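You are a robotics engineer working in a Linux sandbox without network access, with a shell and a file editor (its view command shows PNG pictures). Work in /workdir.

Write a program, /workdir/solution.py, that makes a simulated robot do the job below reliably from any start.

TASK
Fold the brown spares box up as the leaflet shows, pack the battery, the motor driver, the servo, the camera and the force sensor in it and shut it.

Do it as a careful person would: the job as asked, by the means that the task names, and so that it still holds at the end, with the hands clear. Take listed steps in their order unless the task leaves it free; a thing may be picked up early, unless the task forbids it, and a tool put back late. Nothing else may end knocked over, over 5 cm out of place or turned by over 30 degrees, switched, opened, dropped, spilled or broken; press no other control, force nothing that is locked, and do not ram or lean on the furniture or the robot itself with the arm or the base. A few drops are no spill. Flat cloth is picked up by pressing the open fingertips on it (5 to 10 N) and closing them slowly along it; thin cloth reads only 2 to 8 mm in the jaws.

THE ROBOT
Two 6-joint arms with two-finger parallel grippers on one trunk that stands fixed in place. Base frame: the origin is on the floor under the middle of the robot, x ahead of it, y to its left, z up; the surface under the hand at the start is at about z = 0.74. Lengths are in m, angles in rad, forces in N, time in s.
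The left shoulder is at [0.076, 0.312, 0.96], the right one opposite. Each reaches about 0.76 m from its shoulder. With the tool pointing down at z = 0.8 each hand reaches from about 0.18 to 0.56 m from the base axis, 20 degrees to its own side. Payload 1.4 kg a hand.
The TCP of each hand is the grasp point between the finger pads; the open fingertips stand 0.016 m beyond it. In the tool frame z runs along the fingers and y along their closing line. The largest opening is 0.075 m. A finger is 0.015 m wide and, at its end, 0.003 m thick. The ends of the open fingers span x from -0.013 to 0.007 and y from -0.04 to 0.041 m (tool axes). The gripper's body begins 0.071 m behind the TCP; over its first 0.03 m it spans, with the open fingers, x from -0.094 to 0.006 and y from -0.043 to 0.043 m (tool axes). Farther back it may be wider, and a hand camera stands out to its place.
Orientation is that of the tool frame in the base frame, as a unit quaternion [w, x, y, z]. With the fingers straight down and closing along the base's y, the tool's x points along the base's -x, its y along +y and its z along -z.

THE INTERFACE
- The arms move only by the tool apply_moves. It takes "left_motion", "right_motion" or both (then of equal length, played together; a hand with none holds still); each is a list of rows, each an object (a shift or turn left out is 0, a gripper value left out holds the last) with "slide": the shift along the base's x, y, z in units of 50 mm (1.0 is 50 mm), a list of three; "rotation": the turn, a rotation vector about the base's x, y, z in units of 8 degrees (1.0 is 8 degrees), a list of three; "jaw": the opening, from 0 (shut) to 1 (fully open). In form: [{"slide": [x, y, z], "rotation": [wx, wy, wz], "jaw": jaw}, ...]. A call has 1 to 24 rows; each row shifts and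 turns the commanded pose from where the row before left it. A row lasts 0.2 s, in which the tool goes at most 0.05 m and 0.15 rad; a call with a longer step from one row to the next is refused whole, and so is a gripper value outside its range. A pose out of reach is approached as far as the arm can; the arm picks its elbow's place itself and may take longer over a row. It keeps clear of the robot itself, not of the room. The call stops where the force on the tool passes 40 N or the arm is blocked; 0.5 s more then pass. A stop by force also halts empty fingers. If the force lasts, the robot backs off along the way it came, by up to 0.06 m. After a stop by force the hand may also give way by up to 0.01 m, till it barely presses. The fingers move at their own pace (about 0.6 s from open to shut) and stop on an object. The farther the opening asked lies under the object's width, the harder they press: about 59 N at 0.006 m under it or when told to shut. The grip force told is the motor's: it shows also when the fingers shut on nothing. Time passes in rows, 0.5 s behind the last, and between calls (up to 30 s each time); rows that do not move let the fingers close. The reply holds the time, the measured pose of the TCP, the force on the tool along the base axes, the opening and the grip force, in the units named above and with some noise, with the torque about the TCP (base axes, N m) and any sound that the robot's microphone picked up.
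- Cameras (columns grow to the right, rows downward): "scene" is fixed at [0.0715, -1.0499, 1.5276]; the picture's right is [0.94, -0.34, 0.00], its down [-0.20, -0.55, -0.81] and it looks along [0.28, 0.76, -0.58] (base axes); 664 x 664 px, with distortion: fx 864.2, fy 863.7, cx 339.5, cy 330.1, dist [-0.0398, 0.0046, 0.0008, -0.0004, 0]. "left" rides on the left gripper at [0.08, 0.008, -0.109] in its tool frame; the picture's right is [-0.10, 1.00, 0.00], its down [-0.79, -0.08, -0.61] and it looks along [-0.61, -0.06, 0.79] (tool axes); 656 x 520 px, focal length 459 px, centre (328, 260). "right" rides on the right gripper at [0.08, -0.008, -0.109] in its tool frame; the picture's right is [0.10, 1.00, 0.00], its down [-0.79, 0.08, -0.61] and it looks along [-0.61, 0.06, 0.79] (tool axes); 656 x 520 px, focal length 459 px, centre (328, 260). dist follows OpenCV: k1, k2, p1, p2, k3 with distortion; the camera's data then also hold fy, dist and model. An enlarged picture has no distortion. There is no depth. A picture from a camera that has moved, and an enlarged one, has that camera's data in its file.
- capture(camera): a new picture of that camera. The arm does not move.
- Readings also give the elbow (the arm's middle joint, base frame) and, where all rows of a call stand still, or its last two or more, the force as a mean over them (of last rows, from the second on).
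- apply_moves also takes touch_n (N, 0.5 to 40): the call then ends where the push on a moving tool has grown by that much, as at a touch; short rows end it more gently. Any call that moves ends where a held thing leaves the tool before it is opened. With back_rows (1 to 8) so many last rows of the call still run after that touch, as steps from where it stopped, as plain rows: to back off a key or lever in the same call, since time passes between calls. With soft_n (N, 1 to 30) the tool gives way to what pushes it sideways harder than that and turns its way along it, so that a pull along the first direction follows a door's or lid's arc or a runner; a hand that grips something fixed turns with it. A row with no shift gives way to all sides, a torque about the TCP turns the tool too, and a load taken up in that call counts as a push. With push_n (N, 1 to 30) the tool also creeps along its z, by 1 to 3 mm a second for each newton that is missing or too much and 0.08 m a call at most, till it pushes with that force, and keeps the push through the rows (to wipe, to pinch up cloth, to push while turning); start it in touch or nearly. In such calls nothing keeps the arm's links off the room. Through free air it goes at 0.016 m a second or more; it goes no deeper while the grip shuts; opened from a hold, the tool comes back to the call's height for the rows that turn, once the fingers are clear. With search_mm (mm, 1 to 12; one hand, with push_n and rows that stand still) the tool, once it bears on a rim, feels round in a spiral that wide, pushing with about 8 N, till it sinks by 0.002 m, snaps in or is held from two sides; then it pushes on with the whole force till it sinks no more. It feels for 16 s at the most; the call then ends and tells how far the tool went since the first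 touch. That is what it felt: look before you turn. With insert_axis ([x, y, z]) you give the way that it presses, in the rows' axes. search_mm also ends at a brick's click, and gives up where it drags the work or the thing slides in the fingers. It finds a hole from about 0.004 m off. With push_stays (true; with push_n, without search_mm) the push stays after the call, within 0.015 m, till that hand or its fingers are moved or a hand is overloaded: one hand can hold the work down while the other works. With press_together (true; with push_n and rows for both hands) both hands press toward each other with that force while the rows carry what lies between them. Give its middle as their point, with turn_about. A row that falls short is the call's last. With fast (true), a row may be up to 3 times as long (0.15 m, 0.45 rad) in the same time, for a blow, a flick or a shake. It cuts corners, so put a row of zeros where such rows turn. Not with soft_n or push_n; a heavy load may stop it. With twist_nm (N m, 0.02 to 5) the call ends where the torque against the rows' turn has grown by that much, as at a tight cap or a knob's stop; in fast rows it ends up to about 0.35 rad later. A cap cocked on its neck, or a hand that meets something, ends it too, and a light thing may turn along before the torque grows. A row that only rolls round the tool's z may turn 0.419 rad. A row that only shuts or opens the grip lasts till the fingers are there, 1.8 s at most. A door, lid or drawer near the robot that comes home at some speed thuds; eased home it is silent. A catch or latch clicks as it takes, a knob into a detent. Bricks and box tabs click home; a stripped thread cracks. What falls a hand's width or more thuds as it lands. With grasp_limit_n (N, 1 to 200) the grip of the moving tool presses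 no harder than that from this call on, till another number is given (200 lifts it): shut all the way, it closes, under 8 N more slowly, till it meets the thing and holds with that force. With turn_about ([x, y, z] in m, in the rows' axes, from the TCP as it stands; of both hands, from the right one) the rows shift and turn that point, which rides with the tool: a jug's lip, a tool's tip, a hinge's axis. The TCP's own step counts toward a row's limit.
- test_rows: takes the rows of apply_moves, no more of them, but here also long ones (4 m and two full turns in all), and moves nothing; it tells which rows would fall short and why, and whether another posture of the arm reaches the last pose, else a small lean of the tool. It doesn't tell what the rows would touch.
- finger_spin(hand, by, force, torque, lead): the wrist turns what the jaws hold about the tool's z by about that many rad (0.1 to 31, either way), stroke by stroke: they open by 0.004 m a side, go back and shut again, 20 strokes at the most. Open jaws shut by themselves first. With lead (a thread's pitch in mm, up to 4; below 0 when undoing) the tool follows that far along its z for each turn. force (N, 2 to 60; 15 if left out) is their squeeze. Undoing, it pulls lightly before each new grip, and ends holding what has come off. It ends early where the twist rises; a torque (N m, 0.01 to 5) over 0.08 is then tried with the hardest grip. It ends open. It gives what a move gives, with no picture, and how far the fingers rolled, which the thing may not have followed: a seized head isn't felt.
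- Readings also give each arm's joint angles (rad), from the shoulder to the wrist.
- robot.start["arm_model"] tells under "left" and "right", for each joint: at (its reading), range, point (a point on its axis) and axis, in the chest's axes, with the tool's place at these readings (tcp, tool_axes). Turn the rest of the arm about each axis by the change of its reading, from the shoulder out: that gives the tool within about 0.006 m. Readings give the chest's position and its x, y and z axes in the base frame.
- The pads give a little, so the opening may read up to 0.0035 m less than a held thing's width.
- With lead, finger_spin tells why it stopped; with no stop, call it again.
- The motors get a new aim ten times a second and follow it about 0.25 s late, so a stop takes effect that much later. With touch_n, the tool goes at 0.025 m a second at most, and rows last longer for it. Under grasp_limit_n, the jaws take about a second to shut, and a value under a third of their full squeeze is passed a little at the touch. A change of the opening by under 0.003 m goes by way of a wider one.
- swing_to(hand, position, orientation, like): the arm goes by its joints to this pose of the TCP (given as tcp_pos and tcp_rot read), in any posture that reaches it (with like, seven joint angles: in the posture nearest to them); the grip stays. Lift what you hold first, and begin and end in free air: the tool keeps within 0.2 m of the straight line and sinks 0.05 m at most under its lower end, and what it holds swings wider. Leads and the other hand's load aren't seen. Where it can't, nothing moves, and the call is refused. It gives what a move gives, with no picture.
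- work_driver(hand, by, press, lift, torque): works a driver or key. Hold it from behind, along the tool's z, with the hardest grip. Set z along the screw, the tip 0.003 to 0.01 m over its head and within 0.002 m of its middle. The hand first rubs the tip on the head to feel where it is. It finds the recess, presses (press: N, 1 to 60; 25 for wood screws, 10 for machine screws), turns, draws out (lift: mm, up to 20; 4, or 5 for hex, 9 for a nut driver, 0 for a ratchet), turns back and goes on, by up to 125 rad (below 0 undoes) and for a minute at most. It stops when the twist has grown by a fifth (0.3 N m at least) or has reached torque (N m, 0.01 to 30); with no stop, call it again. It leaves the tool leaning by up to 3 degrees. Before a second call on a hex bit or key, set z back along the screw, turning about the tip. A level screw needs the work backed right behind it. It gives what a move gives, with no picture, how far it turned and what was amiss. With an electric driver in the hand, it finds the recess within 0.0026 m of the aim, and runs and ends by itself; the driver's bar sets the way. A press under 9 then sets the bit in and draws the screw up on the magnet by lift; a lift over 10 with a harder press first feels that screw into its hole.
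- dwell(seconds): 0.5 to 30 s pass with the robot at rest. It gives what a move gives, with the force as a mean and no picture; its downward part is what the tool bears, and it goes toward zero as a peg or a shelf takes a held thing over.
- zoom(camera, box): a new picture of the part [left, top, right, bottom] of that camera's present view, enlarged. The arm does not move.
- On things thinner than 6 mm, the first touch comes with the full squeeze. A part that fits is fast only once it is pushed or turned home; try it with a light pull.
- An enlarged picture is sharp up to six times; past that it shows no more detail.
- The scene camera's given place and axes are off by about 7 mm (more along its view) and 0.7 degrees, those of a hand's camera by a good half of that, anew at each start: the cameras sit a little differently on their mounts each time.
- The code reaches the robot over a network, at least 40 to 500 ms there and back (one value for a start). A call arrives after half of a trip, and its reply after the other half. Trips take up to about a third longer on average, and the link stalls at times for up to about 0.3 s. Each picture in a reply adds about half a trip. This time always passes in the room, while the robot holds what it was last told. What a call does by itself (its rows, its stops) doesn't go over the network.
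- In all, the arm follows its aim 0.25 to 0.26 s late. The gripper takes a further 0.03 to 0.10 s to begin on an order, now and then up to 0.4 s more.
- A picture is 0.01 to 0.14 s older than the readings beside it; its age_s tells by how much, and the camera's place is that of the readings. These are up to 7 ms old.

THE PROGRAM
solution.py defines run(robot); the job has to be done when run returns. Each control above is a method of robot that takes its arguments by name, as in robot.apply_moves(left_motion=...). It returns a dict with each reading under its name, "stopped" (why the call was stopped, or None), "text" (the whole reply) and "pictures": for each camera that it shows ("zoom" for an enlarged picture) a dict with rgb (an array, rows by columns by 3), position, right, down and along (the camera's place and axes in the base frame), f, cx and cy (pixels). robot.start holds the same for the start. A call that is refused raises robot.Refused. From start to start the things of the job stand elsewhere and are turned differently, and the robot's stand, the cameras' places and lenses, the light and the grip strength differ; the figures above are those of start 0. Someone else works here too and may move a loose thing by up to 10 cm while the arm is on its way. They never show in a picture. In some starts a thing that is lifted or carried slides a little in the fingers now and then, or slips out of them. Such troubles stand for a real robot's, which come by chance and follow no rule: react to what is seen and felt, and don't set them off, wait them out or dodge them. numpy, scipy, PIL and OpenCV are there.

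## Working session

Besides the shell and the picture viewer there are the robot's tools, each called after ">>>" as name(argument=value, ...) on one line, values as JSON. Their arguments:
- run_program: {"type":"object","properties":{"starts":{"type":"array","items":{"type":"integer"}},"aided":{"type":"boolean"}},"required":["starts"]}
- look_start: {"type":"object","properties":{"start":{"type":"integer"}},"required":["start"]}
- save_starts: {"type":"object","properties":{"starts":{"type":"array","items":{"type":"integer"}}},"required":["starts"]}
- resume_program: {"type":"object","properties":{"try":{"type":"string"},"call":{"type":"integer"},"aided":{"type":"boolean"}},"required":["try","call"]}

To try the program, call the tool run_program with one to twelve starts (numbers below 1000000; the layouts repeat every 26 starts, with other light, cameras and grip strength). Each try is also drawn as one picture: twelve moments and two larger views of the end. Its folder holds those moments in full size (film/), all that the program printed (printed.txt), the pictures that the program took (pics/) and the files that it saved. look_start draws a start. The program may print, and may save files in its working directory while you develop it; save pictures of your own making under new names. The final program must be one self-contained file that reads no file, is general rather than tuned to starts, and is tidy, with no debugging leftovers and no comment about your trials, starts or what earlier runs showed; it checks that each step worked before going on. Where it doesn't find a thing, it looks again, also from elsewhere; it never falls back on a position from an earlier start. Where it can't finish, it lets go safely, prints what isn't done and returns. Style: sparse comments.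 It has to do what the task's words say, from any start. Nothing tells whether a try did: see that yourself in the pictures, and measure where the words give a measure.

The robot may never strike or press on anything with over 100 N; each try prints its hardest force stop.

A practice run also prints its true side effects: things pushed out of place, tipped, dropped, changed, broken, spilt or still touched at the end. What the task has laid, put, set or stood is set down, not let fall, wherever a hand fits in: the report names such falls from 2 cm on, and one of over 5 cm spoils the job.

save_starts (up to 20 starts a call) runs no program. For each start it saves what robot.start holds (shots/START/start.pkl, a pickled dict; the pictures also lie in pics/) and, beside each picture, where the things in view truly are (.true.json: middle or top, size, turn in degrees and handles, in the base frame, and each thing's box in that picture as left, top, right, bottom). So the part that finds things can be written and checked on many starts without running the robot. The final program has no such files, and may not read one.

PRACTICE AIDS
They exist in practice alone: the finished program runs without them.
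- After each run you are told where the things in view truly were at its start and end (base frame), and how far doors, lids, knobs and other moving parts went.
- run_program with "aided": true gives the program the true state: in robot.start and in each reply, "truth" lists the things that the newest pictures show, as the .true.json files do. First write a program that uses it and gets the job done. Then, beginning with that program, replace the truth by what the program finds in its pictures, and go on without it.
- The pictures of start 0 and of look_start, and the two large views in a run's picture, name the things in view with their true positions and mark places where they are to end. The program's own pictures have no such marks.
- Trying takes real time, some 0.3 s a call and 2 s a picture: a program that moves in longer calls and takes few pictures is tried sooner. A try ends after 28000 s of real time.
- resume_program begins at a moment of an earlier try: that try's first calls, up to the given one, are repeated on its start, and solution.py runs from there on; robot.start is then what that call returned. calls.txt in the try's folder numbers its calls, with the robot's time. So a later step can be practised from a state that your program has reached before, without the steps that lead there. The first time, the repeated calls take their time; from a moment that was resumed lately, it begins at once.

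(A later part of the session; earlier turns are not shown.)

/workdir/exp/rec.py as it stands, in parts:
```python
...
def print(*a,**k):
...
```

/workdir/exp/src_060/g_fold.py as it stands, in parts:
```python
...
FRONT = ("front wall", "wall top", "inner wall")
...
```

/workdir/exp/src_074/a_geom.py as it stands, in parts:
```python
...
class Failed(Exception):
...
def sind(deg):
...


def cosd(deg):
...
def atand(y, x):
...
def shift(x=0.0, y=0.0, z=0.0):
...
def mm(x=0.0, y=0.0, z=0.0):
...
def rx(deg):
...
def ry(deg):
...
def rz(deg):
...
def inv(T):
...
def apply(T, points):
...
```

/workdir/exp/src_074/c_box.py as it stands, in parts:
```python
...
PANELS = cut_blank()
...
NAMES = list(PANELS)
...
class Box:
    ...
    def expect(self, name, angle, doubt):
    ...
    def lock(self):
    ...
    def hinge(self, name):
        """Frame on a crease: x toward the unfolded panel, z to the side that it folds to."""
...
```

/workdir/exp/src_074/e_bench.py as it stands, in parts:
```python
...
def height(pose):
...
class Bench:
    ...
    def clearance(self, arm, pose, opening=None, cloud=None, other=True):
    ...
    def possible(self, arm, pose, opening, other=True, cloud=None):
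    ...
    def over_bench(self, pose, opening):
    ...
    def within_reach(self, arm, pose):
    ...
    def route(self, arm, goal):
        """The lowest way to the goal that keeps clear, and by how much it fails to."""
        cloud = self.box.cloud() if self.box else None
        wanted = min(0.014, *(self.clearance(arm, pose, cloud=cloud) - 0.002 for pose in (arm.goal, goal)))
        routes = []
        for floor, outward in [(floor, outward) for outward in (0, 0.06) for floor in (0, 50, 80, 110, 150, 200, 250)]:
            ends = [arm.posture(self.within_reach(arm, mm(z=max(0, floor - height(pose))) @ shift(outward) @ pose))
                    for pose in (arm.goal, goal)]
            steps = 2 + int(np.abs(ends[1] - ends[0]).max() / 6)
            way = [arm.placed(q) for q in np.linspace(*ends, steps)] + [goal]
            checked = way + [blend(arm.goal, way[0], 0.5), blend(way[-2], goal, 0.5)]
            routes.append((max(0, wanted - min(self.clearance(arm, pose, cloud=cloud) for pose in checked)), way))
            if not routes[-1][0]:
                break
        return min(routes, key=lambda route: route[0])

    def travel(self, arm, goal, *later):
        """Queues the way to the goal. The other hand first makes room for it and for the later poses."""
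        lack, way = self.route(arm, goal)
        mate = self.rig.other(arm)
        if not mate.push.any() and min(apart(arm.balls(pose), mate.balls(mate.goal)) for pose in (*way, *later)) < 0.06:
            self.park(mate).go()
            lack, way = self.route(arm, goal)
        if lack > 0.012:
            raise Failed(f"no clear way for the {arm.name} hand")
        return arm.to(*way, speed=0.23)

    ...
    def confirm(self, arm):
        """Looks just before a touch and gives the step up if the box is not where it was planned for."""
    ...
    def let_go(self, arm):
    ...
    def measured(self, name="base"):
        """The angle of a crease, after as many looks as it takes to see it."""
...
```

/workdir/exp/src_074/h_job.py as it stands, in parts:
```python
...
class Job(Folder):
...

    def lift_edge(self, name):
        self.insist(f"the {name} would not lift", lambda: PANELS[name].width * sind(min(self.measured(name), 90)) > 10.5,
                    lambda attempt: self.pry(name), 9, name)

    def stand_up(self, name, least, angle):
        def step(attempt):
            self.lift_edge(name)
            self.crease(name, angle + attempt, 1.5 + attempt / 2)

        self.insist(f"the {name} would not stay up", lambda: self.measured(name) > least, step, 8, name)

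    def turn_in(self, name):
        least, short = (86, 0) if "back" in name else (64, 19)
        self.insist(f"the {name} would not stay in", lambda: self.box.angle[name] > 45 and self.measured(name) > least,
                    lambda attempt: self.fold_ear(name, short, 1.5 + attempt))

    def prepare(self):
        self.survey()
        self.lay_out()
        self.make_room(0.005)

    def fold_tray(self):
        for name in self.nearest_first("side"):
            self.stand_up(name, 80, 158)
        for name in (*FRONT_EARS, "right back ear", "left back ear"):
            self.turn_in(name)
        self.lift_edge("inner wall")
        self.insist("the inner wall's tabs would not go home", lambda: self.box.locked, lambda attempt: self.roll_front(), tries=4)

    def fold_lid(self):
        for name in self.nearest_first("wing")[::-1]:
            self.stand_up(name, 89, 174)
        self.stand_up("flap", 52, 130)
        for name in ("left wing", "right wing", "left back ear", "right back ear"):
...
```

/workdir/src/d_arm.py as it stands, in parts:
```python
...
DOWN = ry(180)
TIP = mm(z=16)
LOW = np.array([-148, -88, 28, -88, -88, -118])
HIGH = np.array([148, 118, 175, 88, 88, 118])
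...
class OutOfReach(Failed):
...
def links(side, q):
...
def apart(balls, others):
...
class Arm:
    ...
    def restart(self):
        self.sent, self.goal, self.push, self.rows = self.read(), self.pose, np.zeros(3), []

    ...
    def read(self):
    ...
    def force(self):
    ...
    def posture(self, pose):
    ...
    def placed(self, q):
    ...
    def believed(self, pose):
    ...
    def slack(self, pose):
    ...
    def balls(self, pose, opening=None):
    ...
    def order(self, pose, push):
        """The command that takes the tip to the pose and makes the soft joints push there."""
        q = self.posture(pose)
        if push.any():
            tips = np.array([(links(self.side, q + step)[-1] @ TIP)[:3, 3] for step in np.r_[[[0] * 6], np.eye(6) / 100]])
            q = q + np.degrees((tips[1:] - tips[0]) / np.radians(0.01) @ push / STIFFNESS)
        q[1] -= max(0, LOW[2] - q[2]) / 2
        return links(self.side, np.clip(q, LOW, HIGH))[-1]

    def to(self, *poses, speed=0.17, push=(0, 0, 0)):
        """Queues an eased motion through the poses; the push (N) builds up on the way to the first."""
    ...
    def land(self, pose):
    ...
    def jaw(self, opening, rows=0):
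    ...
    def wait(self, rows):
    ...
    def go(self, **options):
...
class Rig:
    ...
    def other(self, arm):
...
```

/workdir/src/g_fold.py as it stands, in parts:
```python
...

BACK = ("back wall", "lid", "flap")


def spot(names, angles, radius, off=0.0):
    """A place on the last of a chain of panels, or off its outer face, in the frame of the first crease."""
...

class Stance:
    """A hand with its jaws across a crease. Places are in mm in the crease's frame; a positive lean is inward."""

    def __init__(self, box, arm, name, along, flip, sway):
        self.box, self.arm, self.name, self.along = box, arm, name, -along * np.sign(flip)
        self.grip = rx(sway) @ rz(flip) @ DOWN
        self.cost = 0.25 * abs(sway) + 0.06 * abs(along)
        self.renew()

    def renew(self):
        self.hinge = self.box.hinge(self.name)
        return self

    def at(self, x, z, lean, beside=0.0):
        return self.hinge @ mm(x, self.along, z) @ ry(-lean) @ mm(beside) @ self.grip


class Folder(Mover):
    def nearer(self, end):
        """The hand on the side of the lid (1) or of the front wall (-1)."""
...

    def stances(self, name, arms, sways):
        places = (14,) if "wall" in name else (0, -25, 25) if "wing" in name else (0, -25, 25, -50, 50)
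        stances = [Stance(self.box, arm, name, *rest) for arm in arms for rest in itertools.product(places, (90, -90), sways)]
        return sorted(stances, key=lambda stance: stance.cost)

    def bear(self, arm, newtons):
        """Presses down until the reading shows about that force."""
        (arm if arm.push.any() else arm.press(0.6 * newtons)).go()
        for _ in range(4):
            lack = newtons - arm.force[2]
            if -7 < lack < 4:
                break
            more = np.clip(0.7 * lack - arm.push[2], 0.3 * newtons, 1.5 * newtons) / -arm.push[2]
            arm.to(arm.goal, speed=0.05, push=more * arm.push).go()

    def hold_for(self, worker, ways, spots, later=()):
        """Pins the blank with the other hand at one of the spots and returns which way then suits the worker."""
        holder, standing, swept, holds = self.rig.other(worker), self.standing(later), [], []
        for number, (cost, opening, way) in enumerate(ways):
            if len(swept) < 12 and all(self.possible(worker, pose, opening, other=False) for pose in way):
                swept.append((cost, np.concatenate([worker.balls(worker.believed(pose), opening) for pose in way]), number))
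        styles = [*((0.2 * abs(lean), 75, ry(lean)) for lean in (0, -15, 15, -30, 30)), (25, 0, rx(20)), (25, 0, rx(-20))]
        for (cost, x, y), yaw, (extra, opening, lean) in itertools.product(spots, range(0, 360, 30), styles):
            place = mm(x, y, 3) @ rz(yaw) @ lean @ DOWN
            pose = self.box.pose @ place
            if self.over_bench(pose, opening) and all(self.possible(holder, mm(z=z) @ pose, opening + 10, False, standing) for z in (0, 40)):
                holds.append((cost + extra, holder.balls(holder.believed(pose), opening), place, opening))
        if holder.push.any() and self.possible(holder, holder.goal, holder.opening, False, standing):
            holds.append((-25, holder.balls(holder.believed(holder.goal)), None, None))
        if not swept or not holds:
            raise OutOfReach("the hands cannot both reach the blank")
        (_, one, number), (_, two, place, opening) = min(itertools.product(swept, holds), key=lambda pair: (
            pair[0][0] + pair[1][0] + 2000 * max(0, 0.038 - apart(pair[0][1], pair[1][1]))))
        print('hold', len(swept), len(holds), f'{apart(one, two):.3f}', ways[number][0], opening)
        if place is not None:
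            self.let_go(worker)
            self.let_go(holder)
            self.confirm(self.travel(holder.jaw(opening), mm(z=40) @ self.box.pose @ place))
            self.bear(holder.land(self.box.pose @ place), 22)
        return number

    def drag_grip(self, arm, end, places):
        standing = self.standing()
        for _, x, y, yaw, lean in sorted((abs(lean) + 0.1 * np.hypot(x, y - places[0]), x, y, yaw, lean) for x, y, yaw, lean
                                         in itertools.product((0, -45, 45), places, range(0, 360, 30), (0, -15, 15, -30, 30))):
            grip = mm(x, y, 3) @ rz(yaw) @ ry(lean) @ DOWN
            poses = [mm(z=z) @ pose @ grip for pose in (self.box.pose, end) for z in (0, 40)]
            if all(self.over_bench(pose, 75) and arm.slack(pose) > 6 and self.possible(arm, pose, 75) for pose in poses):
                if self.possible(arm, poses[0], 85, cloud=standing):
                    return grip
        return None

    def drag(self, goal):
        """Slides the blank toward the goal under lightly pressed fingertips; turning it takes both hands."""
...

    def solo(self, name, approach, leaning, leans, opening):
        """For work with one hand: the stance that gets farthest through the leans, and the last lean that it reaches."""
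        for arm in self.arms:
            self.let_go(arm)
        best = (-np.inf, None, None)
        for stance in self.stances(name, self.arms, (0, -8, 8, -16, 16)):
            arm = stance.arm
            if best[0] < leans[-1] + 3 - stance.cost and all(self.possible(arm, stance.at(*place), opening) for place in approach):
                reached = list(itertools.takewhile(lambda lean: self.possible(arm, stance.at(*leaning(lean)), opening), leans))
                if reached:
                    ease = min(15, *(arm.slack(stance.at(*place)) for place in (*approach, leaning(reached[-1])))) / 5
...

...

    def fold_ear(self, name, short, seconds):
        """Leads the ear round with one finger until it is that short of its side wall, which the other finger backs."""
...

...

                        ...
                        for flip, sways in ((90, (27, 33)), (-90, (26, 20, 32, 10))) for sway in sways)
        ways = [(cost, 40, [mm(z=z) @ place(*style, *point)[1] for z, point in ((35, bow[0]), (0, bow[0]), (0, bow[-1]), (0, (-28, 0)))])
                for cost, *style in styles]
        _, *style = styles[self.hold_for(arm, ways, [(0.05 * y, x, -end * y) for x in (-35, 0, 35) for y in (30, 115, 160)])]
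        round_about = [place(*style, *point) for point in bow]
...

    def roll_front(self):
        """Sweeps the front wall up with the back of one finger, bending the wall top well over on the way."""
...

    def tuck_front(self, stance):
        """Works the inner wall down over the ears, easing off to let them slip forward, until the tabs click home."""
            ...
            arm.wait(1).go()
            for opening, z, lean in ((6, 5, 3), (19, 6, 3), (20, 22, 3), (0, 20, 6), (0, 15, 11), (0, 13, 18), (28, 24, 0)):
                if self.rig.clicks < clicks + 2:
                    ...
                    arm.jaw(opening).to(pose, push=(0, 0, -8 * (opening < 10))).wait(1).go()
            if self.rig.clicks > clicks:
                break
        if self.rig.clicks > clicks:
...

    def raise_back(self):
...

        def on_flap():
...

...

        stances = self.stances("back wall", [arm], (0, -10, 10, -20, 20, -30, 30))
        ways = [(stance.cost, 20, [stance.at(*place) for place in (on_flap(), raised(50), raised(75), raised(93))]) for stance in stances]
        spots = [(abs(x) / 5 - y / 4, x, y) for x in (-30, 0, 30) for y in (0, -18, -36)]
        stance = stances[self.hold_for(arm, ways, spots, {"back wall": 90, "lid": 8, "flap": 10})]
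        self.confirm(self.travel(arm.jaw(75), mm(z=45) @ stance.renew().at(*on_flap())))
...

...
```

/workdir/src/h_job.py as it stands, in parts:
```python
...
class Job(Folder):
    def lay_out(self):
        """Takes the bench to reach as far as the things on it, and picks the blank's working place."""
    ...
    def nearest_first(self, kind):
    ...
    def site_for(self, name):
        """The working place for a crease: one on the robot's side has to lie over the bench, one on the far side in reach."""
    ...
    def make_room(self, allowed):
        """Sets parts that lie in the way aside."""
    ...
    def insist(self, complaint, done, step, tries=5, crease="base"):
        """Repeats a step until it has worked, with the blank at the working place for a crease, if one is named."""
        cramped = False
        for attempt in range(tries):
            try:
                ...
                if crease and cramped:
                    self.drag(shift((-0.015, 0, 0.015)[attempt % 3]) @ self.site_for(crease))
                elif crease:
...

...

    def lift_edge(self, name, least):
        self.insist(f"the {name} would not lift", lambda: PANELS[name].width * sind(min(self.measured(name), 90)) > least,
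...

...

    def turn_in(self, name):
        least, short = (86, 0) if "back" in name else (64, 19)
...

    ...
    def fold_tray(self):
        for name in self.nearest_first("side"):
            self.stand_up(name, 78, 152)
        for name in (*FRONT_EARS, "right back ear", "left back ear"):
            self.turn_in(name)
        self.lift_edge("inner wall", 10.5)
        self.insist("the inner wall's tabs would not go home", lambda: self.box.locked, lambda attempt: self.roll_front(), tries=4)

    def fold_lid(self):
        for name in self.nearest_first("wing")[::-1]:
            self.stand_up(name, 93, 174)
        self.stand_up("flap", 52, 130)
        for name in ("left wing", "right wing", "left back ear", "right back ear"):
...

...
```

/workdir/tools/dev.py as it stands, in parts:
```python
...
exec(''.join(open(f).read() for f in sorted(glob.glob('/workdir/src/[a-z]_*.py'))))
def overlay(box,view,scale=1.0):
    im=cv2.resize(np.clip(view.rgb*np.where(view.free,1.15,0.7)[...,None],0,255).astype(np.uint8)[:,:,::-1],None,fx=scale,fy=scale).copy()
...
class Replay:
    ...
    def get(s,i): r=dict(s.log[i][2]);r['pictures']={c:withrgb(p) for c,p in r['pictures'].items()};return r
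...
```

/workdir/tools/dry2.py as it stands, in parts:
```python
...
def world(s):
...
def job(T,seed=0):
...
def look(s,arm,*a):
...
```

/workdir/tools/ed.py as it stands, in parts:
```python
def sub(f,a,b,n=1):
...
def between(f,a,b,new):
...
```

```bash
cd /workdir && cp -r src exp/src_076 && cat tools/ed.py && ./py - <<'E'
import sys; sys.path.insert(0,'tools')
from ed import *
f='src/g_fold.py'
sub(f,'''class Stance:
''','''def leading(width, start, angle, lean, centre):
    """Opening and place of a hand whose outer finger has led a panel's edge from the start angle to this one."""
    depth, opening = np.interp(angle, (45, 90), (min(1 + width * sind(start), 14), 14)), np.interp(angle, (45, 100), (75, 24))
    x = centre[0] + (width - depth * (angle > 90)) * cosd(angle) + 1.5 * sind(angle)
    z = centre[1] + width * sind(angle) - depth * sind(max(angle, 90)) + 1.5
    return opening, (x, z, np.interp(angle, (50, 110), (-4, lean)), -opening / 2)


class Stance:
''')
sub(f,'''        self.cost = 0.25 * abs(sway) + 0.06 * abs(along)
''','''        self.cost, self.flip = 0.25 * abs(sway) + 0.06 * abs(along), flip
''')
between(f,'''    def stances(self''','''    def bear(self''','''    def stances(self, name, arms, sways, places=None):
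        places = places or ((14,) if "wall" in name else (0, -25, 25) if "wing" in name else (0, -25, 25, -50, 50))
        stances = [Stance(self.box, arm, name, *rest) for arm in arms for rest in itertools.product(places, (90, -90), sways)]
        return sorted(stances, key=lambda stance: stance.cost)

''')
between(f,'''    def hold_for(self''','''    def drag_grip(self''','''    def holds(self, arm, spots, standing):
        """Cost, bulk, place and opening for each way that the hand can pin the blank at one of the spots."""
        styles = [*((0.2 * abs(lean), 75, ry(lean)) for lean in (0, -15, 15, -30, 30)), (4, 0, rx(0)), (12, 0, rx(20)), (12, 0, rx(-20))]
        for (cost, x, y), yaw, (extra, opening, lean) in itertools.product(spots, range(0, 360, 30), styles):
            place = mm(x, y, 3) @ rz(yaw) @ lean @ DOWN
            pose = self.box.pose @ place
            if self.over_bench(pose, opening) and all(self.possible(arm, mm(z=z) @ pose, opening + 10, False, standing) for z in (0, 40)):
                yield cost + extra, arm.balls(arm.believed(pose), opening), place, opening
        if arm.push.any() and self.possible(arm, arm.goal, arm.opening, False, standing):
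            if min(np.linalg.norm(apply(self.box.pose, (x / 1000, y / 1000, 0)) - arm.goal[:3, 3]) for _, x, y in spots) < 0.025:
                yield -25, arm.balls(arm.believed(arm.goal)), None, None

    def hold_for(self, ways, spots, later=()):
        """Picks one of the ways (cost, hand, openings and poses), pins the blank with the other hand and returns the way's number."""
        standing, pairs = self.standing(later), []
        for worker in self.arms:
            swept = list(itertools.islice((
                (cost, np.concatenate([worker.balls(worker.believed(pose), opening) for opening, pose in way]), number)
                for number, (cost, arm, way) in enumerate(ways)
                if arm is worker and all(self.possible(worker, pose, opening, other=False) for opening, pose in way)), 14))
            pairs += itertools.product(swept, self.holds(self.rig.other(worker), spots, standing)) if swept else []
        least, best = np.inf, None
        for way, hold in sorted(pairs, key=lambda pair: pair[0][0] + pair[1][0]):
            if way[0] + hold[0] < least:
                cost = way[0] + hold[0] + 2000 * max(0, 0.038 - apart(way[1], hold[1]))
                least, best = min((least, best), (cost, (*way[1:], *hold[1:])), key=lambda entry: entry[0])
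        if best is None:
            raise OutOfReach("the hands cannot both reach the blank")
        one, number, two, place, opening = best
        worker = ways[number][1]
        holder = self.rig.other(worker)
        print('hold', worker.name, len(pairs), f'{apart(one, two):.3f} {ways[number][0]:.0f} {least:.0f}', opening)
        if place is not None:
            self.let_go(worker)
            self.let_go(holder)
            self.confirm(self.travel(holder.jaw(opening), mm(z=40) @ self.box.pose @ place))
            self.bear(holder.land(self.box.pose @ place), 22)
        return number

''')
between(f,'''    def solo(self''','''    def fold_ear(self''','''    def prying_stance(self, name):
        """The stance in which the hand can roll farthest, and how far."""
        width, best = PANELS[name].width, (-np.inf, None, None)
        for stance in self.stances(name, self.arms, (0, -8, 8, -16, 16)):
            arm, above = stance.arm, stance.at(width - 32, 28, -4)
            if best[0] < 39 - stance.cost and self.possible(arm, above, 75):
                for lean in range(4, 37, 4):
                    rolled = stance.at(width - 70, 1.5, lean, 36)
                    if not self.possible(arm, rolled, 75):
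                        break
                    merit = lean - stance.cost + min(15, arm.slack(above), arm.slack(rolled)) / 5
                    best = max(best, (merit, stance, lean), key=lambda entry: entry[0])
        if best[1] is None:
            raise OutOfReach(f"the {name} is out of reach")
        return best[1:]

    def pry(self, name, force):
        """Lifts a flat panel's edge: one finger holds the blank down, the other bites the edge, the hand rolls."""
        for arm in self.arms:
            self.let_go(arm)
        width, (stance, lean) = PANELS[name].width, self.prying_stance(name)
        arm = stance.arm
        self.confirm(self.travel(arm.jaw(75), stance.at(width - 32, 28, -4), stance.at(width - 70, 1.5, lean, 36)))
        self.bear(arm.land(stance.renew().at(width - 32, 0.5, -3.5)), 23)
        arm.jaw(width + 4).step(stance.at(width - 32, 0, -2.5)).wait(2).go(grasp_limit_n=14)
        heel, behind = width - 32 - arm.width / 2, arm.width - width
        print('Q pry', name, arm.name, force, lean, round(self.box.angle[name]))
        tell(self, arm, stance, name, 'bite')
        arm.jaw(width - 12, 1)
        for roll in np.linspace(0, lean, 7)[1:]:
            span = np.sqrt(width ** 2 - (behind * sind(roll)) ** 2) + behind * cosd(roll)
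            arm.step(stance.at(heel, 1 - roll / 16, roll, span / 2))
        self.box.expect(name, 12 + self.box.angle[name] / 2, 7)
        with contextlib.suppress(Stopped):
            arm.go(grasp_limit_n=force)
        tell(self, arm, stance, name, 'roll')
        now = inv(stance.hinge) @ arm.pose
        lean = atand(now[0, 2], -now[2, 2])
        heel, arm.push = now[0, 3] * 1000 - arm.width / 2 * cosd(lean), np.array([0, 0, -6.0])
        for opening, roll in zip(np.minimum(np.linspace(arm.width + 8, 84, 5), 75), np.linspace(lean, 16, 6)[1:]):
            arm.jaw(opening).step(stance.at(heel, 2.5, roll, opening / 2 - 1))
        arm.to(stance.at(heel, 18, 13, 37.5), self.within_reach(arm, stance.at(heel + 42, 38, 0))).go(grasp_limit_n=200)
        self.look(arm, 0.025, 6)
        tell(self, arm, stance, name, f'rest {self.box.angle[name]:.0f}')

    def sweep(self, name, arms, width, start, end, spots, centre=(0, 0)):
        """Pins the blank and leads a raised edge up and over with one finger's pad, on which it hardly slides."""
        box, angles = self.box, np.linspace(start, end, 2 + int((end - start) / 7))
        opening, (x, z, *rest) = leading(width, start, start, -4, centre)
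        above = (x + 7, z + 30, -4, -37.5)
        styles = sorted(((stance.cost - lean / 3, stance, lean) for stance in self.stances(name, arms, (0, -8, 8, -16, 16))
                         for lean in (-4, -18)), key=lambda style: style[0])

        def along(stance, lean, angles):
            return [(opening, stance.at(*place)) for opening, place in (leading(width, start, angle, lean, centre) for angle in angles)]

        ways = [(cost, stance.arm, [(75, stance.at(*above)), *along(stance, lean, (start, 90, end))]) for cost, stance, lean in styles]
        _, stance, lean = styles[self.hold_for(ways, spots, {name: end})]
        arm = stance.arm
        self.confirm(self.travel(arm.jaw(75), stance.at(*above)))
        turn = stance.renew().hinge[:3, :3]
        print('Q sweep', name, arm.name, round(start), lean)
        arm.jaw(opening).land(stance.at(x + 7, z, *rest)).to(stance.at(x, z, *rest), speed=0.015, push=-np.interp(start, (20, 70), (7, 3)) * turn[:, 0]).go()
        tell(self, arm, stance, name, 'land')
        for angle, (opening, pose) in zip(angles, along(stance, lean, angles)):
            arm.push = np.interp(angle, (20, 70), (7, 3)) * turn @ (-sind(max(angle, 90)), 0, cosd(max(angle, 90)))
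            arm.jaw(opening).step(pose)
            if 50 <= angle < 50 + angles[1] - angles[0]:
                tell(self, arm.go(), stance, name, f'mid {angle:.0f}')
        return stance, lambda *angles: [pose for _, pose in along(stance, lean, angles)]

    def crease(self, name, angle, newtons):
        """Folds a side wall, wing or flap well past upright, so that it stays up when it has sprung back."""
        box, panel = self.box, PANELS[name]
        middle, rest = 0 if panel.parent == "base" else 216, 0.62 * (angle - 14)
        spots = [(0.03 * np.hypot(x, y), x, middle + y) for x in (-55, -20, 20, 55) for y in (-55, 0, 55)]
        stance, way = self.sweep(name, self.arms, panel.width, min(box.angle[name], 88), angle, spots)
        arm, turn = stance.arm, stance.hinge[:3, :3]
        box.expect(name, rest, 10)
        for ear in NAMES:
            if PANELS[ear].parent == name:
                box.expect(ear, -1, 4)
        tell(self, arm.go(), stance, name, f'over {angle:.0f}')
        arm.to(arm.goal, speed=0.06, push=newtons * turn @ (-0.7 * sind(angle), 0, cosd(angle))).wait(4).go()
        tell(self, arm, stance, name, f'press {newtons:.0f}')
        arm.to(*way(angle - 8, (angle + 100) / 2, 100), stance.at(12 + 34 * cosd(rest), panel.width - 12, -4, -12), speed=0.06)
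        arm.to(stance.at(12, panel.width + 8, 0, -12)).jaw(75).to(self.within_reach(arm, stance.at(-8, panel.width + 28, 0)))
        self.look(arm, 0.02, 5)
        tell(self, arm, stance, name, f'rest {box.angle[name]:.0f}')

''')
sub(f,'''        ways = [(cost, 40, [mm(z=z) @ place(*style, *point)[1] for z, point in ((35, bow[0]), (0, bow[0]), (0, bow[-1]), (0, (-28, 0)))])
                for cost, *style in styles]
        _, *style = styles[self.hold_for(arm, ways,''','''        points = ((35, bow[0]), (0, bow[0]), (0, bow[-1]), (0, (-28, 0)))
        ways = [(cost, arm, [(40, mm(z=z) @ place(*style, *point)[1]) for z, point in points]) for cost, *style in styles]
        _, *style = styles[self.hold_for(ways,''')
between(f,'''    def roll_front(self''','''    def tuck_front(self''','''    def curl_front(self, angle):
        """Creases the inner wall over, then takes it between the fingers and starts the front wall up by it."""
        box, arm = self.box, self.nearer(-1)
        now = [box.angle[name] for name in FRONT]
        top, edge = spot(FRONT[:1], now[:1], 48), spot(FRONT, now, 46)
        x, z = np.subtract(edge, top)
        stance, _ = self.sweep("front wall", [arm], np.hypot(x, z), min(atand(z, x), 88), now[0] + angle, FRONT_HOLDS, top)
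        for name, angle in zip(FRONT, (24, 33, 33)):
            box.expect(name, angle, 10)
        arm.wait(2).go()
        arm.to(stance.at(top[0] - 7, top[1] + 35, 12), speed=0.06).jaw(0, 3).go()
        for angle in np.linspace(now[0], 60, 4)[1:]:
            push = 3 * stance.hinge[:3, :3] @ (-sind(angle), 0, cosd(angle))
            arm.to(self.within_reach(arm, stance.at(48 * cosd(angle) - 7, 48 * sind(angle) + 35, 12)), speed=0.049, push=push)
        arm.wait(2).go()
        arm.to(stance.at(34, 62, 4), speed=0.06).jaw(75, 2).to(self.within_reach(arm, stance.at(15, 100, -8)))
        self.look(arm)

    def roll_front(self):
        """Raises the front wall with one finger behind it, the other reaching over the bent inner wall."""
        box, arm = self.box, self.nearer(-1)
        now = [box.angle[name] for name in FRONT]
        (x, z), start = np.max([spot(FRONT[:1], now[:1], 48), spot(FRONT, now, 46)], axis=0), now[0] - 12
        above, stances = (x + 12, z + 5, -40, -37.5), self.stances("front wall", [arm], (0, -10, 10), (66,))
        ways = [(stance.cost, arm, [(60, stance.at(*place)) for place in (above, (38, 8, -46, -37.5), (3, 43, -45, -30), (-20, 40, 0))]
                 + [(10, self.on_ridge(stance))]) for stance in stances]
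        stance = stances[self.hold_for(ways, FRONT_HOLDS)]
        self.confirm(self.travel(arm.jaw(75), stance.at(*above)))
        turn = stance.renew().hinge[:3, :3]
        for name, angle in zip(FRONT, (48, 45, 45)):
            box.expect(name, angle, 10)
        arm.to(stance.at(x + 12, 37 * sind(start) + 14, -46, -37.5), speed=0.09)
        for angle in np.linspace(start, 90, 5):
            push = 2.5 * (angle > start) * turn @ (-sind(angle), 0, cosd(angle))
            arm.to(stance.at(*spot(FRONT[:1], [angle], max(37, 25 + angle / 5), 3), -46, -37.5), speed=0.049, push=push).go()
        arm.jaw(47).to(stance.at(3, 43, -44, -23.5), speed=0.049, push=-2 * turn[:, 0]).go()
        self.tuck_front(stance)

    def on_ridge(self, stance):
        """Astride the front wall and swayed so far that the gripper's rail lies on the wall top."""
        return Stance(self.box, stance.arm, stance.name, abs(stance.along), stance.flip, -25 * np.sign(stance.flip)).at(-2, 8, 1)

''')
between(f,'''            for opening, z, lean in ((6, 5, 3)''','''        if self.rig.clicks > clicks:
            self.box.lock()''','''            arm.contact = RAIL
            for newtons in (0, 12, 20, 27):
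                if self.rig.clicks < clicks + 2 and arm.force[2] < 29:
                    arm.to(self.on_ridge(stance), speed=0.05, push=(0, 0, -newtons)).wait(1).go()
            arm.to(stance.at(-2, 10, 0)).go()
            arm.contact = TIP
            if self.rig.clicks > clicks:
                break
            arm.jaw(28).to(stance.at(-10, 24, 0)).go()
''')
sub(f,'''        ways = [(stance.cost, 20, [stance.at(*place) for place in (on_flap(), raised(50), raised(75), raised(93))]) for stance in stances]''',
'''        ways = [(stance.cost, arm, [(20, stance.at(*place)) for place in (on_flap(), *map(raised, (50, 75, 93)))]) for stance in stances]''')
sub(f,'self.hold_for(arm, ways, spots, {"back wall"','self.hold_for(ways, spots, {"back wall"')
sub(f,'''BACK = ("back wall", "lid", "flap")
''','''BACK = ("back wall", "lid", "flap")
FRONT_HOLDS = [(abs(x) / 5 + y / 4, x, y) for x in (-30, 0, 30) for y in (42, 55)]
''')
f='src/d_arm.py'
sub(f,'TIP = mm(z=16)\n','TIP, RAIL = mm(z=16), mm(-87, 0, -72)\n')
sub(f,'self.sent, self.goal, self.push, self.rows = self.read(), self.pose, np.zeros(3), []','self.sent, self.goal, self.push, self.contact, self.rows = self.read(), self.pose, np.zeros(3), TIP, []')
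sub(f,'makes the soft joints push there."""','makes the soft joints push at the point of contact."""')
sub(f,'(links(self.side, q + step)[-1] @ TIP)[:3, 3] for step','(links(self.side, q + step)[-1] @ self.contact)[:3, 3] for step')
f='src/h_job.py'
between(f,'''    def lift_edge(self''','''    def turn_in(self''','''    def lift_edge(self, name):
        chain = FRONT if name in FRONT else [name]

        def raised():
            angles = [self.measured(link) for link in chain]
            return sum(angles) > 45 or spot(chain, angles, PANELS[name].width)[1] > 8

        self.insist(f"the {name} would not lift", raised, lambda attempt: self.pry(name, (30, 22, 34)[attempt % 3]), 10, name)

    def stand_up(self, name, least, angle):
        presses = []

        def step(attempt):
            self.lift_edge(name)
            presses.append(self.box.angle[name] > 45)
            self.crease(name, angle + 2 * sum(presses), PRESS[self.rig.robot.n % len(PRESS)] if "side" in name else 5)

        self.lift_edge(name)
        self.insist(f"the {name} would not stay up", lambda: self.measured(name) > least - 2 * sum(presses), step, 7)

    def fold_front(self, attempt):
        def curled():
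            front, top, inner = (self.measured(name) for name in FRONT)
            return front > 14 and top + inner > 52

        def curl(attempt):
            self.lift_edge("inner wall")
            self.curl_front(122 + 5 * attempt)

        self.insist("the inner wall would not bend over", curled, curl, 4)
        self.roll_front()

''')
sub(f,'''        for name in self.nearest_first("side"):
            self.stand_up(name, 78, 152)''','''        for name in self.nearest_first("side"):
            self.stand_up(name, 78, 142)''')
sub(f,'''        self.lift_edge("inner wall", 10.5)
        self.insist("the inner wall's tabs would not go home", lambda: self.box.locked, lambda attempt: self.roll_front(), tries=4)''','''        self.insist("the inner wall's tabs would not go home", lambda: self.box.locked, self.fold_front)''')
sub(f,'self.stand_up(name, 93, 174)','self.stand_up(name, 93, 170)')
sub(f,'self.stand_up("flap", 52, 130)','self.stand_up("flap", 52, 120)')
E
cat > exp/main.py <<'E'
WATCH=0
TMAX=640
PRESS=[10,16,22]
def tell(b,arm,stance,name,tag):
    R=b.rig.robot;r=b.rig.readings;H=inv(stance.hinge);P=H@arm.pose;F=H[:3,:3]@arm.force;G=H@arm.goal
    if not hasattr(R,'ang'): return
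    roll=atand(P[0,2],-P[2,2]);hx=P[0,3]*1e3+arm.width/2*cosd(roll);hz=P[2,3]*1e3+arm.width/2*sind(roll)
    bx=(H[:3,:3]@np.array(R.box['centre']))[0]*1e3 if R.box else 0
    if tag in('land','bite'): b.bx0=bx
    a='/'.join(f"{R.ang.get(n,0):.0f}{'' if n in R.fresh else '?'}" for n in (FRONT if name in FRONT else [name]))
    print(f"Q {tag} a={a} r{roll:.0f} w{arm.width:.0f} F{F[0]:.0f},{F[2]:.0f} toe{hx:.0f},{hz:.0f} d{(P-G)[0,3]*1e3:.0f},{(P-G)[2,3]*1e3:.0f} box{bx-b.bx0:.0f}")
E
sed -i "s#^def overlay#exec(open('/workdir/exp/main.py').read())\ndef overlay#" tools/dev.py; time ./py tools/dry2.py all 1 5 2>&1 | grep -v "^pick\|^packed" | cut -c1-150
```

```text
def sub(f,a,b,n=1):
    f='/workdir/src/'+f if '/' not in f else f
    s=open(f).read(); assert s.count(a)>=1,(f,a); open(f,'w').write(s.replace(a,b) if n==0 else s.replace(a,b,n))
def between(f,a,b,new):
    f='/workdir/src/'+f if '/' not in f else f
    s=open(f).read(); i=s.index(a); j=s.index(b,i) if b else len(s); open(f,'w').write(s[:i]+new+s[j:]); return s[i:j]
=== layout 1
site 0.33 [416.  80.] [-4.1252 77.1728 25.1893 -6.3852  5.5604] [ 515.  478.  658.  487.  411. -229.  488. -173.  635.  397.]
room [-0.004  0.077  0.025  0.03   0.006] [[0.52, 0.48], [0.66, 0.49], [0.41, -0.23], [0.52, -0.2], [0.64, 0.4]] 24.0
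Q pry left side left 30 36 0
hold right 6580 0.040 6 9 75
Q sweep left side right 12 -4
Q pry right side left 30 36 0
hold left 2016 0.040 4 10 75
Q sweep right side left 12 -4
hold right 4000 0.037 1 5 75
hold right 1197 0.069 13 19 75
hold left 3178 0.051 4 10 0
hold left 3178 0.044 0 4 75
Q pry inner wall right 30 36 0
hold right 680 0.045 2 13 75
Q sweep front wall right 10 -4
REACH the hands cannot both reach the blank
REACH the hands cannot both reach the blank
REACH the hands cannot both reach the blank
hold right 468 0.040 4 26 0
Q pry right wing left 30 36 0
REACH the hands cannot both reach the blank
REACH the hands cannot both reach the blank
REACH the hands cannot both reach the blank
REACH the hands cannot both reach the blank
REACH the hands cannot both reach the blank
REACH the hands cannot both reach the blank
REACH the hands cannot both reach the blank
FAILED the right wing would not stay up
=== layout 5
site 0.23 [380.  70.] [ 53.363  116.0035   3.9165 -62.7199  19.56  ] [ 638.  213.  530.  430.  284. -336.  278. -207.  370.  374.]
room [0.053 0.116 0.004 0.015 0.02 ] [[0.64, 0.21], [0.53, 0.43], [0.28, -0.34], [0.52, -0.33], [0.37, 0.37]] 20.200000000000003
Q pry right side left 30 36 0
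hold right 8652 0.039 6 8 75
FAILED no clear way for the right hand
real	0m37.219s
user	0m35.797s
sys	0m1.009s
```

```bash
cd /workdir && cat > /tmp/t.py <<'E'
import sys; sys.path.insert(0,'tools')
from dry2 import *
b=job(world(5));b.edge=.23
b.lay_out();b.make_room(0.005)
_t=Bench.travel
def t(s,arm,goal,*l):
    try: return _t(s,arm,goal,*l)
    except Failed:
        m=s.rig.other(arm)
        print(arm.goal.round(2),goal.round(2),m.goal.round(2),sep='\n')
        lack,way=s.route(arm,goal)
        for p in way: print(p[:3,3].round(3),round(s.clearance(arm,p),3),round(s.clearance(arm,p,other=False),3))
        raise
Bench.travel=t
b.fold_tray()
E
./py /tmp/t.py 2>&1 | head -50
```

```text
site 0.23 [380.  70.] [ 53.363  116.0035   3.9165 -62.7199  19.56  ] [ 638.  213.  530.  430.  284. -336.  278. -207.  370.  374.]
pick camera right [ 278. -207.] 38.0 {'turned': 0, 'span': np.float64(36.0), 'pitch': 0, 'sway': 0, 'opening': np.float64(60.0)}
Q pry right side left 30 36 0
hold right 8652 0.039 6 8 75
[[-1.    0.    0.    0.3 ]
 [ 0.    1.    0.   -0.37]
 [-0.    0.   -1.    0.94]
 [ 0.    0.    0.    1.  ]]
[[-0.   -1.    0.07  0.28]
 [-1.    0.    0.    0.07]
 [-0.   -0.07 -1.    0.77]
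 [ 0.    0.    0.    1.  ]]
[[-0.5  -0.87  0.    0.44]
 [-0.87  0.5   0.    0.13]
 [-0.    0.   -1.    0.74]
 [ 0.    0.    0.    1.  ]]
[ 0.3  -0.37  0.94] 0.02 0.02
[ 0.321 -0.348  0.936] 0.027 0.027
[ 0.34  -0.323  0.93 ] 0.04 0.04
[ 0.356 -0.294  0.924] 0.065 0.065
[ 0.369 -0.262  0.917] 0.099 0.099
[ 0.378 -0.228  0.909] 0.137 0.137
[ 0.383 -0.191  0.901] 0.139 0.171
[ 0.383 -0.153  0.891] 0.099 0.176
[ 0.378 -0.114  0.881] 0.062 0.165
[ 0.368 -0.074  0.87 ] 0.034 0.149
[ 0.353 -0.036  0.859] 0.016 0.128
[0.332 0.002 0.846] -0.017 0.103
[0.307 0.037 0.833] -0.021 0.073
[0.276 0.07  0.82 ] -0.007 0.039
[0.276 0.07  0.775] 0.025 0.036
Traceback (most recent call last):
  File "/tmp/t.py", line 15, in <module>
    b.fold_tray()
    ~~~~~~~~~~~^^
  File "<string>", line 1981, in fold_tray
  File "<string>", line 1955, in stand_up
  File "<string>", line 1916, in insist
  File "<string>", line 1952, in step
  File "<string>", line 1613, in crease
  File "<string>", line 1596, in sweep
  File "/tmp/t.py", line 7, in t
    try: return _t(s,arm,goal,*l)
                ~~^^^^^^^^^^^^^^^
  File "<string>", line 1091, in travel
dev.Failed: no clear way for the right hand
```

```bash
cd /workdir && ./py - <<'E'
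import sys; sys.path.insert(0,'tools')
from ed import *
f='src/e_bench.py'
sub(f,'''        for floor, outward in [(floor, outward) for outward in (0, 0.06) for floor in (0, 50, 80, 110, 150, 200, 250)]:
            ends = [arm.posture(self.within_reach(arm, mm(z=max(0, floor - height(pose))) @ shift(outward) @ pose))
                    for pose in (arm.goal, goal)]''','''        for (ahead, aside), floor in itertools.product(((0, 0), (60, 0), (-25, 100), (50, 100)), (0, 50, 80, 110, 150, 200, 250)):
            ends = [arm.posture(self.within_reach(arm, mm(ahead, aside * arm.side, max(0, floor - height(pose))) @ pose))
                    for pose in (arm.goal, goal)]''')
sub(f,'raise Failed(f"no clear way','raise OutOfReach(f"no clear way')
f='src/g_fold.py'
sub(f,'''                yield cost + extra, arm.balls''','''                yield cost + extra - 60 * arm.side * pose[1, 3], arm.balls''')
sub(f,'''        middle, rest = 0 if panel.parent == "base" else 216, 0.62 * (angle - 14)
        spots = [(0.03 * np.hypot(x, y), x, middle + y) for x in (-55, -20, 20, 55) for y in (-55, 0, 55)]
''','''        rows, rest = (0, -55, 55) if "side" in name else (185, 155) if name == "flap" else (185, 155, 110, 55), 0.62 * (angle - 14)
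        spots = [(0.1 * abs(y - rows[0]), x, y) for x in (-55, -20, 20, 55) for y in rows]
''')
f='src/h_job.py'
sub(f,'''        cramped = False
        for attempt in range(tries):''','''        cramped, nudges = False, itertools.cycle((-0.012, 0, 0.015))
        for attempt in range(tries):''')
sub(f,'self.drag(shift((-0.015, 0, 0.015)[attempt % 3]) @ self.site_for(crease))','self.drag(shift(next(nudges), -0.4 * self.site[1, 3]) @ self.site_for(crease))')
sub(f,'''    def fold_lid(self):
''','''    def fold_lid(self):
        self.site = shift(y=-np.clip(self.site[1, 3] * self.site[1, 1] + 0.01, 0, 0.07) * self.site[1, 1]) @ self.site
''')
E
(./py tools/dry2.py all 1 5 0 3 2>&1 & ./py tools/dry2.py all 2 4 9 11 > /tmp/o2 2>&1; wait; cat /tmp/o2) | grep -v "^pick\|^packed\|^room\|^Q\|^\[\|^shut" | cut -c1-70 | tr '\n' ';' | sed 's/===/\n===/g; s/hold //g'
```

```text
=== layout 1;site 0.33 [416.  80.] [-4.1252 77.1728 25.1893 -6.3852  5.5604] [ 515.;right 6580 0.040 6 4 75;left 2016 0.040 4 14 75;right 4000 0.131 1 -5 75;right 1197 0.120 13 -12 None;left 3178 0.132 4 7 75;left 3192 0.122 0 -25 None;right 680 0.045 2 5 75;REACH the hands cannot both reach the blank;right 462 0.040 4 21 0;left 462 0.042 1 22 75;   LIMIT right -7 ['<lambda>', 'drag', 'travel', 'go'];left 952 0.051 3 20 75;left 266 0.044 3 22 75;left 36 0.047 6 12 75;sim 579 115 71 cpu 55 plan 0.4;
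=== layout 5;site 0.23 [380.  70.] [ 53.363  116.0035   3.9165 -62.7199  19.56  ] [;right 8652 0.039 6 4 75;left 2660 0.042 4 14 75;left 5614 0.097 4 7 75;left 5628 0.152 0 -25 None;right 1944 0.100 5 -1 75;right 1615 0.069 9 -16 None;left 650 0.042 2 14 75;left 405 0.041 4 28 0;right 4200 0.043 3 11 75;right 7767 0.041 3 13 75;right 1890 0.041 4 12 75;right 48 0.047 6 8 75;sim 527 112 68 cpu 63 plan 0.3;
=== layout 0;site 0.23 [380.  30.] [-54.587   24.0719  91.0887 116.5909 -65.8769] [;right 9128 0.042 1 8 75;right 4302 0.054 11 11 75;right 2640 0.128 5 1 75;right 6160 0.120 4 -21 None;left 4256 0.079 4 4 75;left 4270 0.109 0 -25 None;right 670 0.040 2 8 75;right 528 0.040 4 22 0;left 2590 0.041 1 15 75;left 2773 0.039 1 17 75;left 924 0.046 4 16 75;left 57 0.044 3 9 75;sim 557 121 70 cpu 55 plan 0.8;
=== layout 3;site 0.28 [380.  30.] [-58.8197  30.6134  95.2265   5.1665  76.4258] [;right 8610 0.040 6 6 75;left 4490 0.039 4 11 75;right 2634 0.128 5 2 75;right 6146 0.123 0 -25 None;left 4354 0.092 0 0 75;left 4043 0.069 5 -20 None;right 680 0.039 2 8 75;right 537 0.040 4 22 0;left 2198 0.041 1 15 75;left 2248 0.039 1 17 75;left 700 0.044 6 18 75;left 57 0.044 3 9 75;sim 578 107 70 cpu 57 plan 0.9;
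=== layout 2;site 0.33 [416.  30.] [-62.475  -29.4334  71.8349 118.2592  54.8472] [;right 6804 0.047 4 8 75;right 3765 0.052 8 12 75;right 3900 0.130 1 -2 75;right 5460 0.120 4 -21 None;left 3626 0.138 4 4 75;left 3640 0.122 0 -25 None;right 640 0.043 2 8 75;right 477 0.041 4 22 0;left 1162 0.049 1 18 75;left 1232 0.047 1 17 75;left 434 0.046 4 20 0;left 40 0.049 6 11 75;sim 577 117 71 cpu 48 plan 0.3;
=== layout 4;site 0.18 [380.  30.] [-6.8673 58.5622  8.1432 15.     20.0323] [ 250.;right 9030 0.038 6 6 75;right 4915 0.054 11 11 75;right 3512 0.153 1 -3 75;right 6146 0.120 4 -21 None;left 4228 0.092 0 0 75;left 3926 0.071 5 -20 None;right 680 0.040 2 8 75;right 531 0.040 4 22 0;left 2618 0.041 1 15 75;left 3278 0.047 1 17 75;left 966 0.046 4 16 75;left 57 0.045 3 9 75;sim 554 116 72 cpu 64 plan 0.5;
=== layout 9;site 0.18 [380.  60.] [ 41.3459 -29.2311 -35.8593  47.0882  -4.0961] [;right 8876 0.044 6 5 75;REACH no clear way for the right hand;right 9730 0.044 6 6 75;left 4808 0.040 4 12 75;right 1756 0.125 9 5 75;right 6132 0.123 0 -25 None;left 4284 0.091 0 1 75;left 3366 0.092 4 -21 None;right 680 0.038 2 9 75;right 358 0.040 4 22 0;left 2576 0.041 1 15 75;left 2744 0.039 1 17 75;left 910 0.046 4 16 75;left 57 0.044 3 9 75;sim 598 123 72 cpu 71 plan 0.9;
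=== layout 11;site 0.28 [380.  80.] [ 17.1831  83.5444   3.0068 -19.226   -8.2415] [;right 8092 0.042 6 3 75;REACH no clear way for the right hand;right 8988 0.044 6 6 75;left 4156 0.038 4 13 0;right 1616 0.125 9 5 75;right 5642 0.124 0 -25 None;left 3808 0.138 0 1 75;left 3276 0.122 4 -21 None;right 660 0.038 2 8 75;right 336 0.040 4 21 0;left 1050 0.042 3 21 75;left 1428 0.047 1 18 75;left 476 0.046 4 21 0;left 57 0.042 3 10 75;sim 610 111 72 cpu 70 plan 0.2;
```

```bash
cd /workdir && ./py - <<'E'
import sys; sys.path.insert(0,'tools')
from ed import *
f='src/e_bench.py'
between(f,'''        for (ahead, aside), floor in''','''            checked = way''','''        detours = ((0, 0, False), (0, 0, True), (60, 0, False), (-20, 100, True), (50, 100, False))
        for (ahead, aside, straight), floor in itertools.product(detours, (0, 50, 80, 110, 150, 200, 250)):
            ends = [arm.posture(self.within_reach(arm, mm(ahead, aside * arm.side, max(0, floor - height(pose))) @ pose))
                    for pose in (arm.goal, goal)]
            way = np.array([arm.placed(q) for q in np.linspace(*ends, 2 + int(np.abs(ends[1] - ends[0]).max() / 6))])
            if straight:
                way[:, :3, 3] = np.linspace(way[0, :3, 3], way[-1, :3, 3], len(way))
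            way = [*way, goal]
''')
E
(./py tools/dry2.py all 9 6 2>&1 & ./py tools/dry2.py all 11 10 > /tmp/o2 2>&1; wait; cat /tmp/o2) | grep -v "^pick\|^packed\|^room\|^Q\|^\[\|^shut\|^hold" | cut -c1-70 | tr '\n' ';' | sed 's/===/\n===/g; s/hold //g'; ./mk main
```

```text
=== layout 9;site 0.18 [380.  60.] [ 41.3459 -29.2311 -35.8593  47.0882  -4.0961] [;REACH no clear way for the right hand;sim 598 123 72 cpu 71 plan 0.9;
=== layout 6;site 0.28 [380.  30.] [ 10.6102 134.6331 -62.3652  40.4943 -59.1384] [;sim 597 107 70 cpu 55 plan 1.1;
=== layout 11;site 0.28 [380.  80.] [ 17.1831  83.5444   3.0068 -19.226   -8.2415] [;sim 597 111 72 cpu 59 plan 0.2;
=== layout 10;site 0.28 [380.  30.] [-66.626   86.8741  61.6792  42.7668  97.2456] [;sim 581 109 70 cpu 54 plan 1.4;
```

```bash
cd /workdir && sed -i 's/^TMAX=.*/TMAX=500/' exp/main.py && ./mk main
```

```text
(no output)
```

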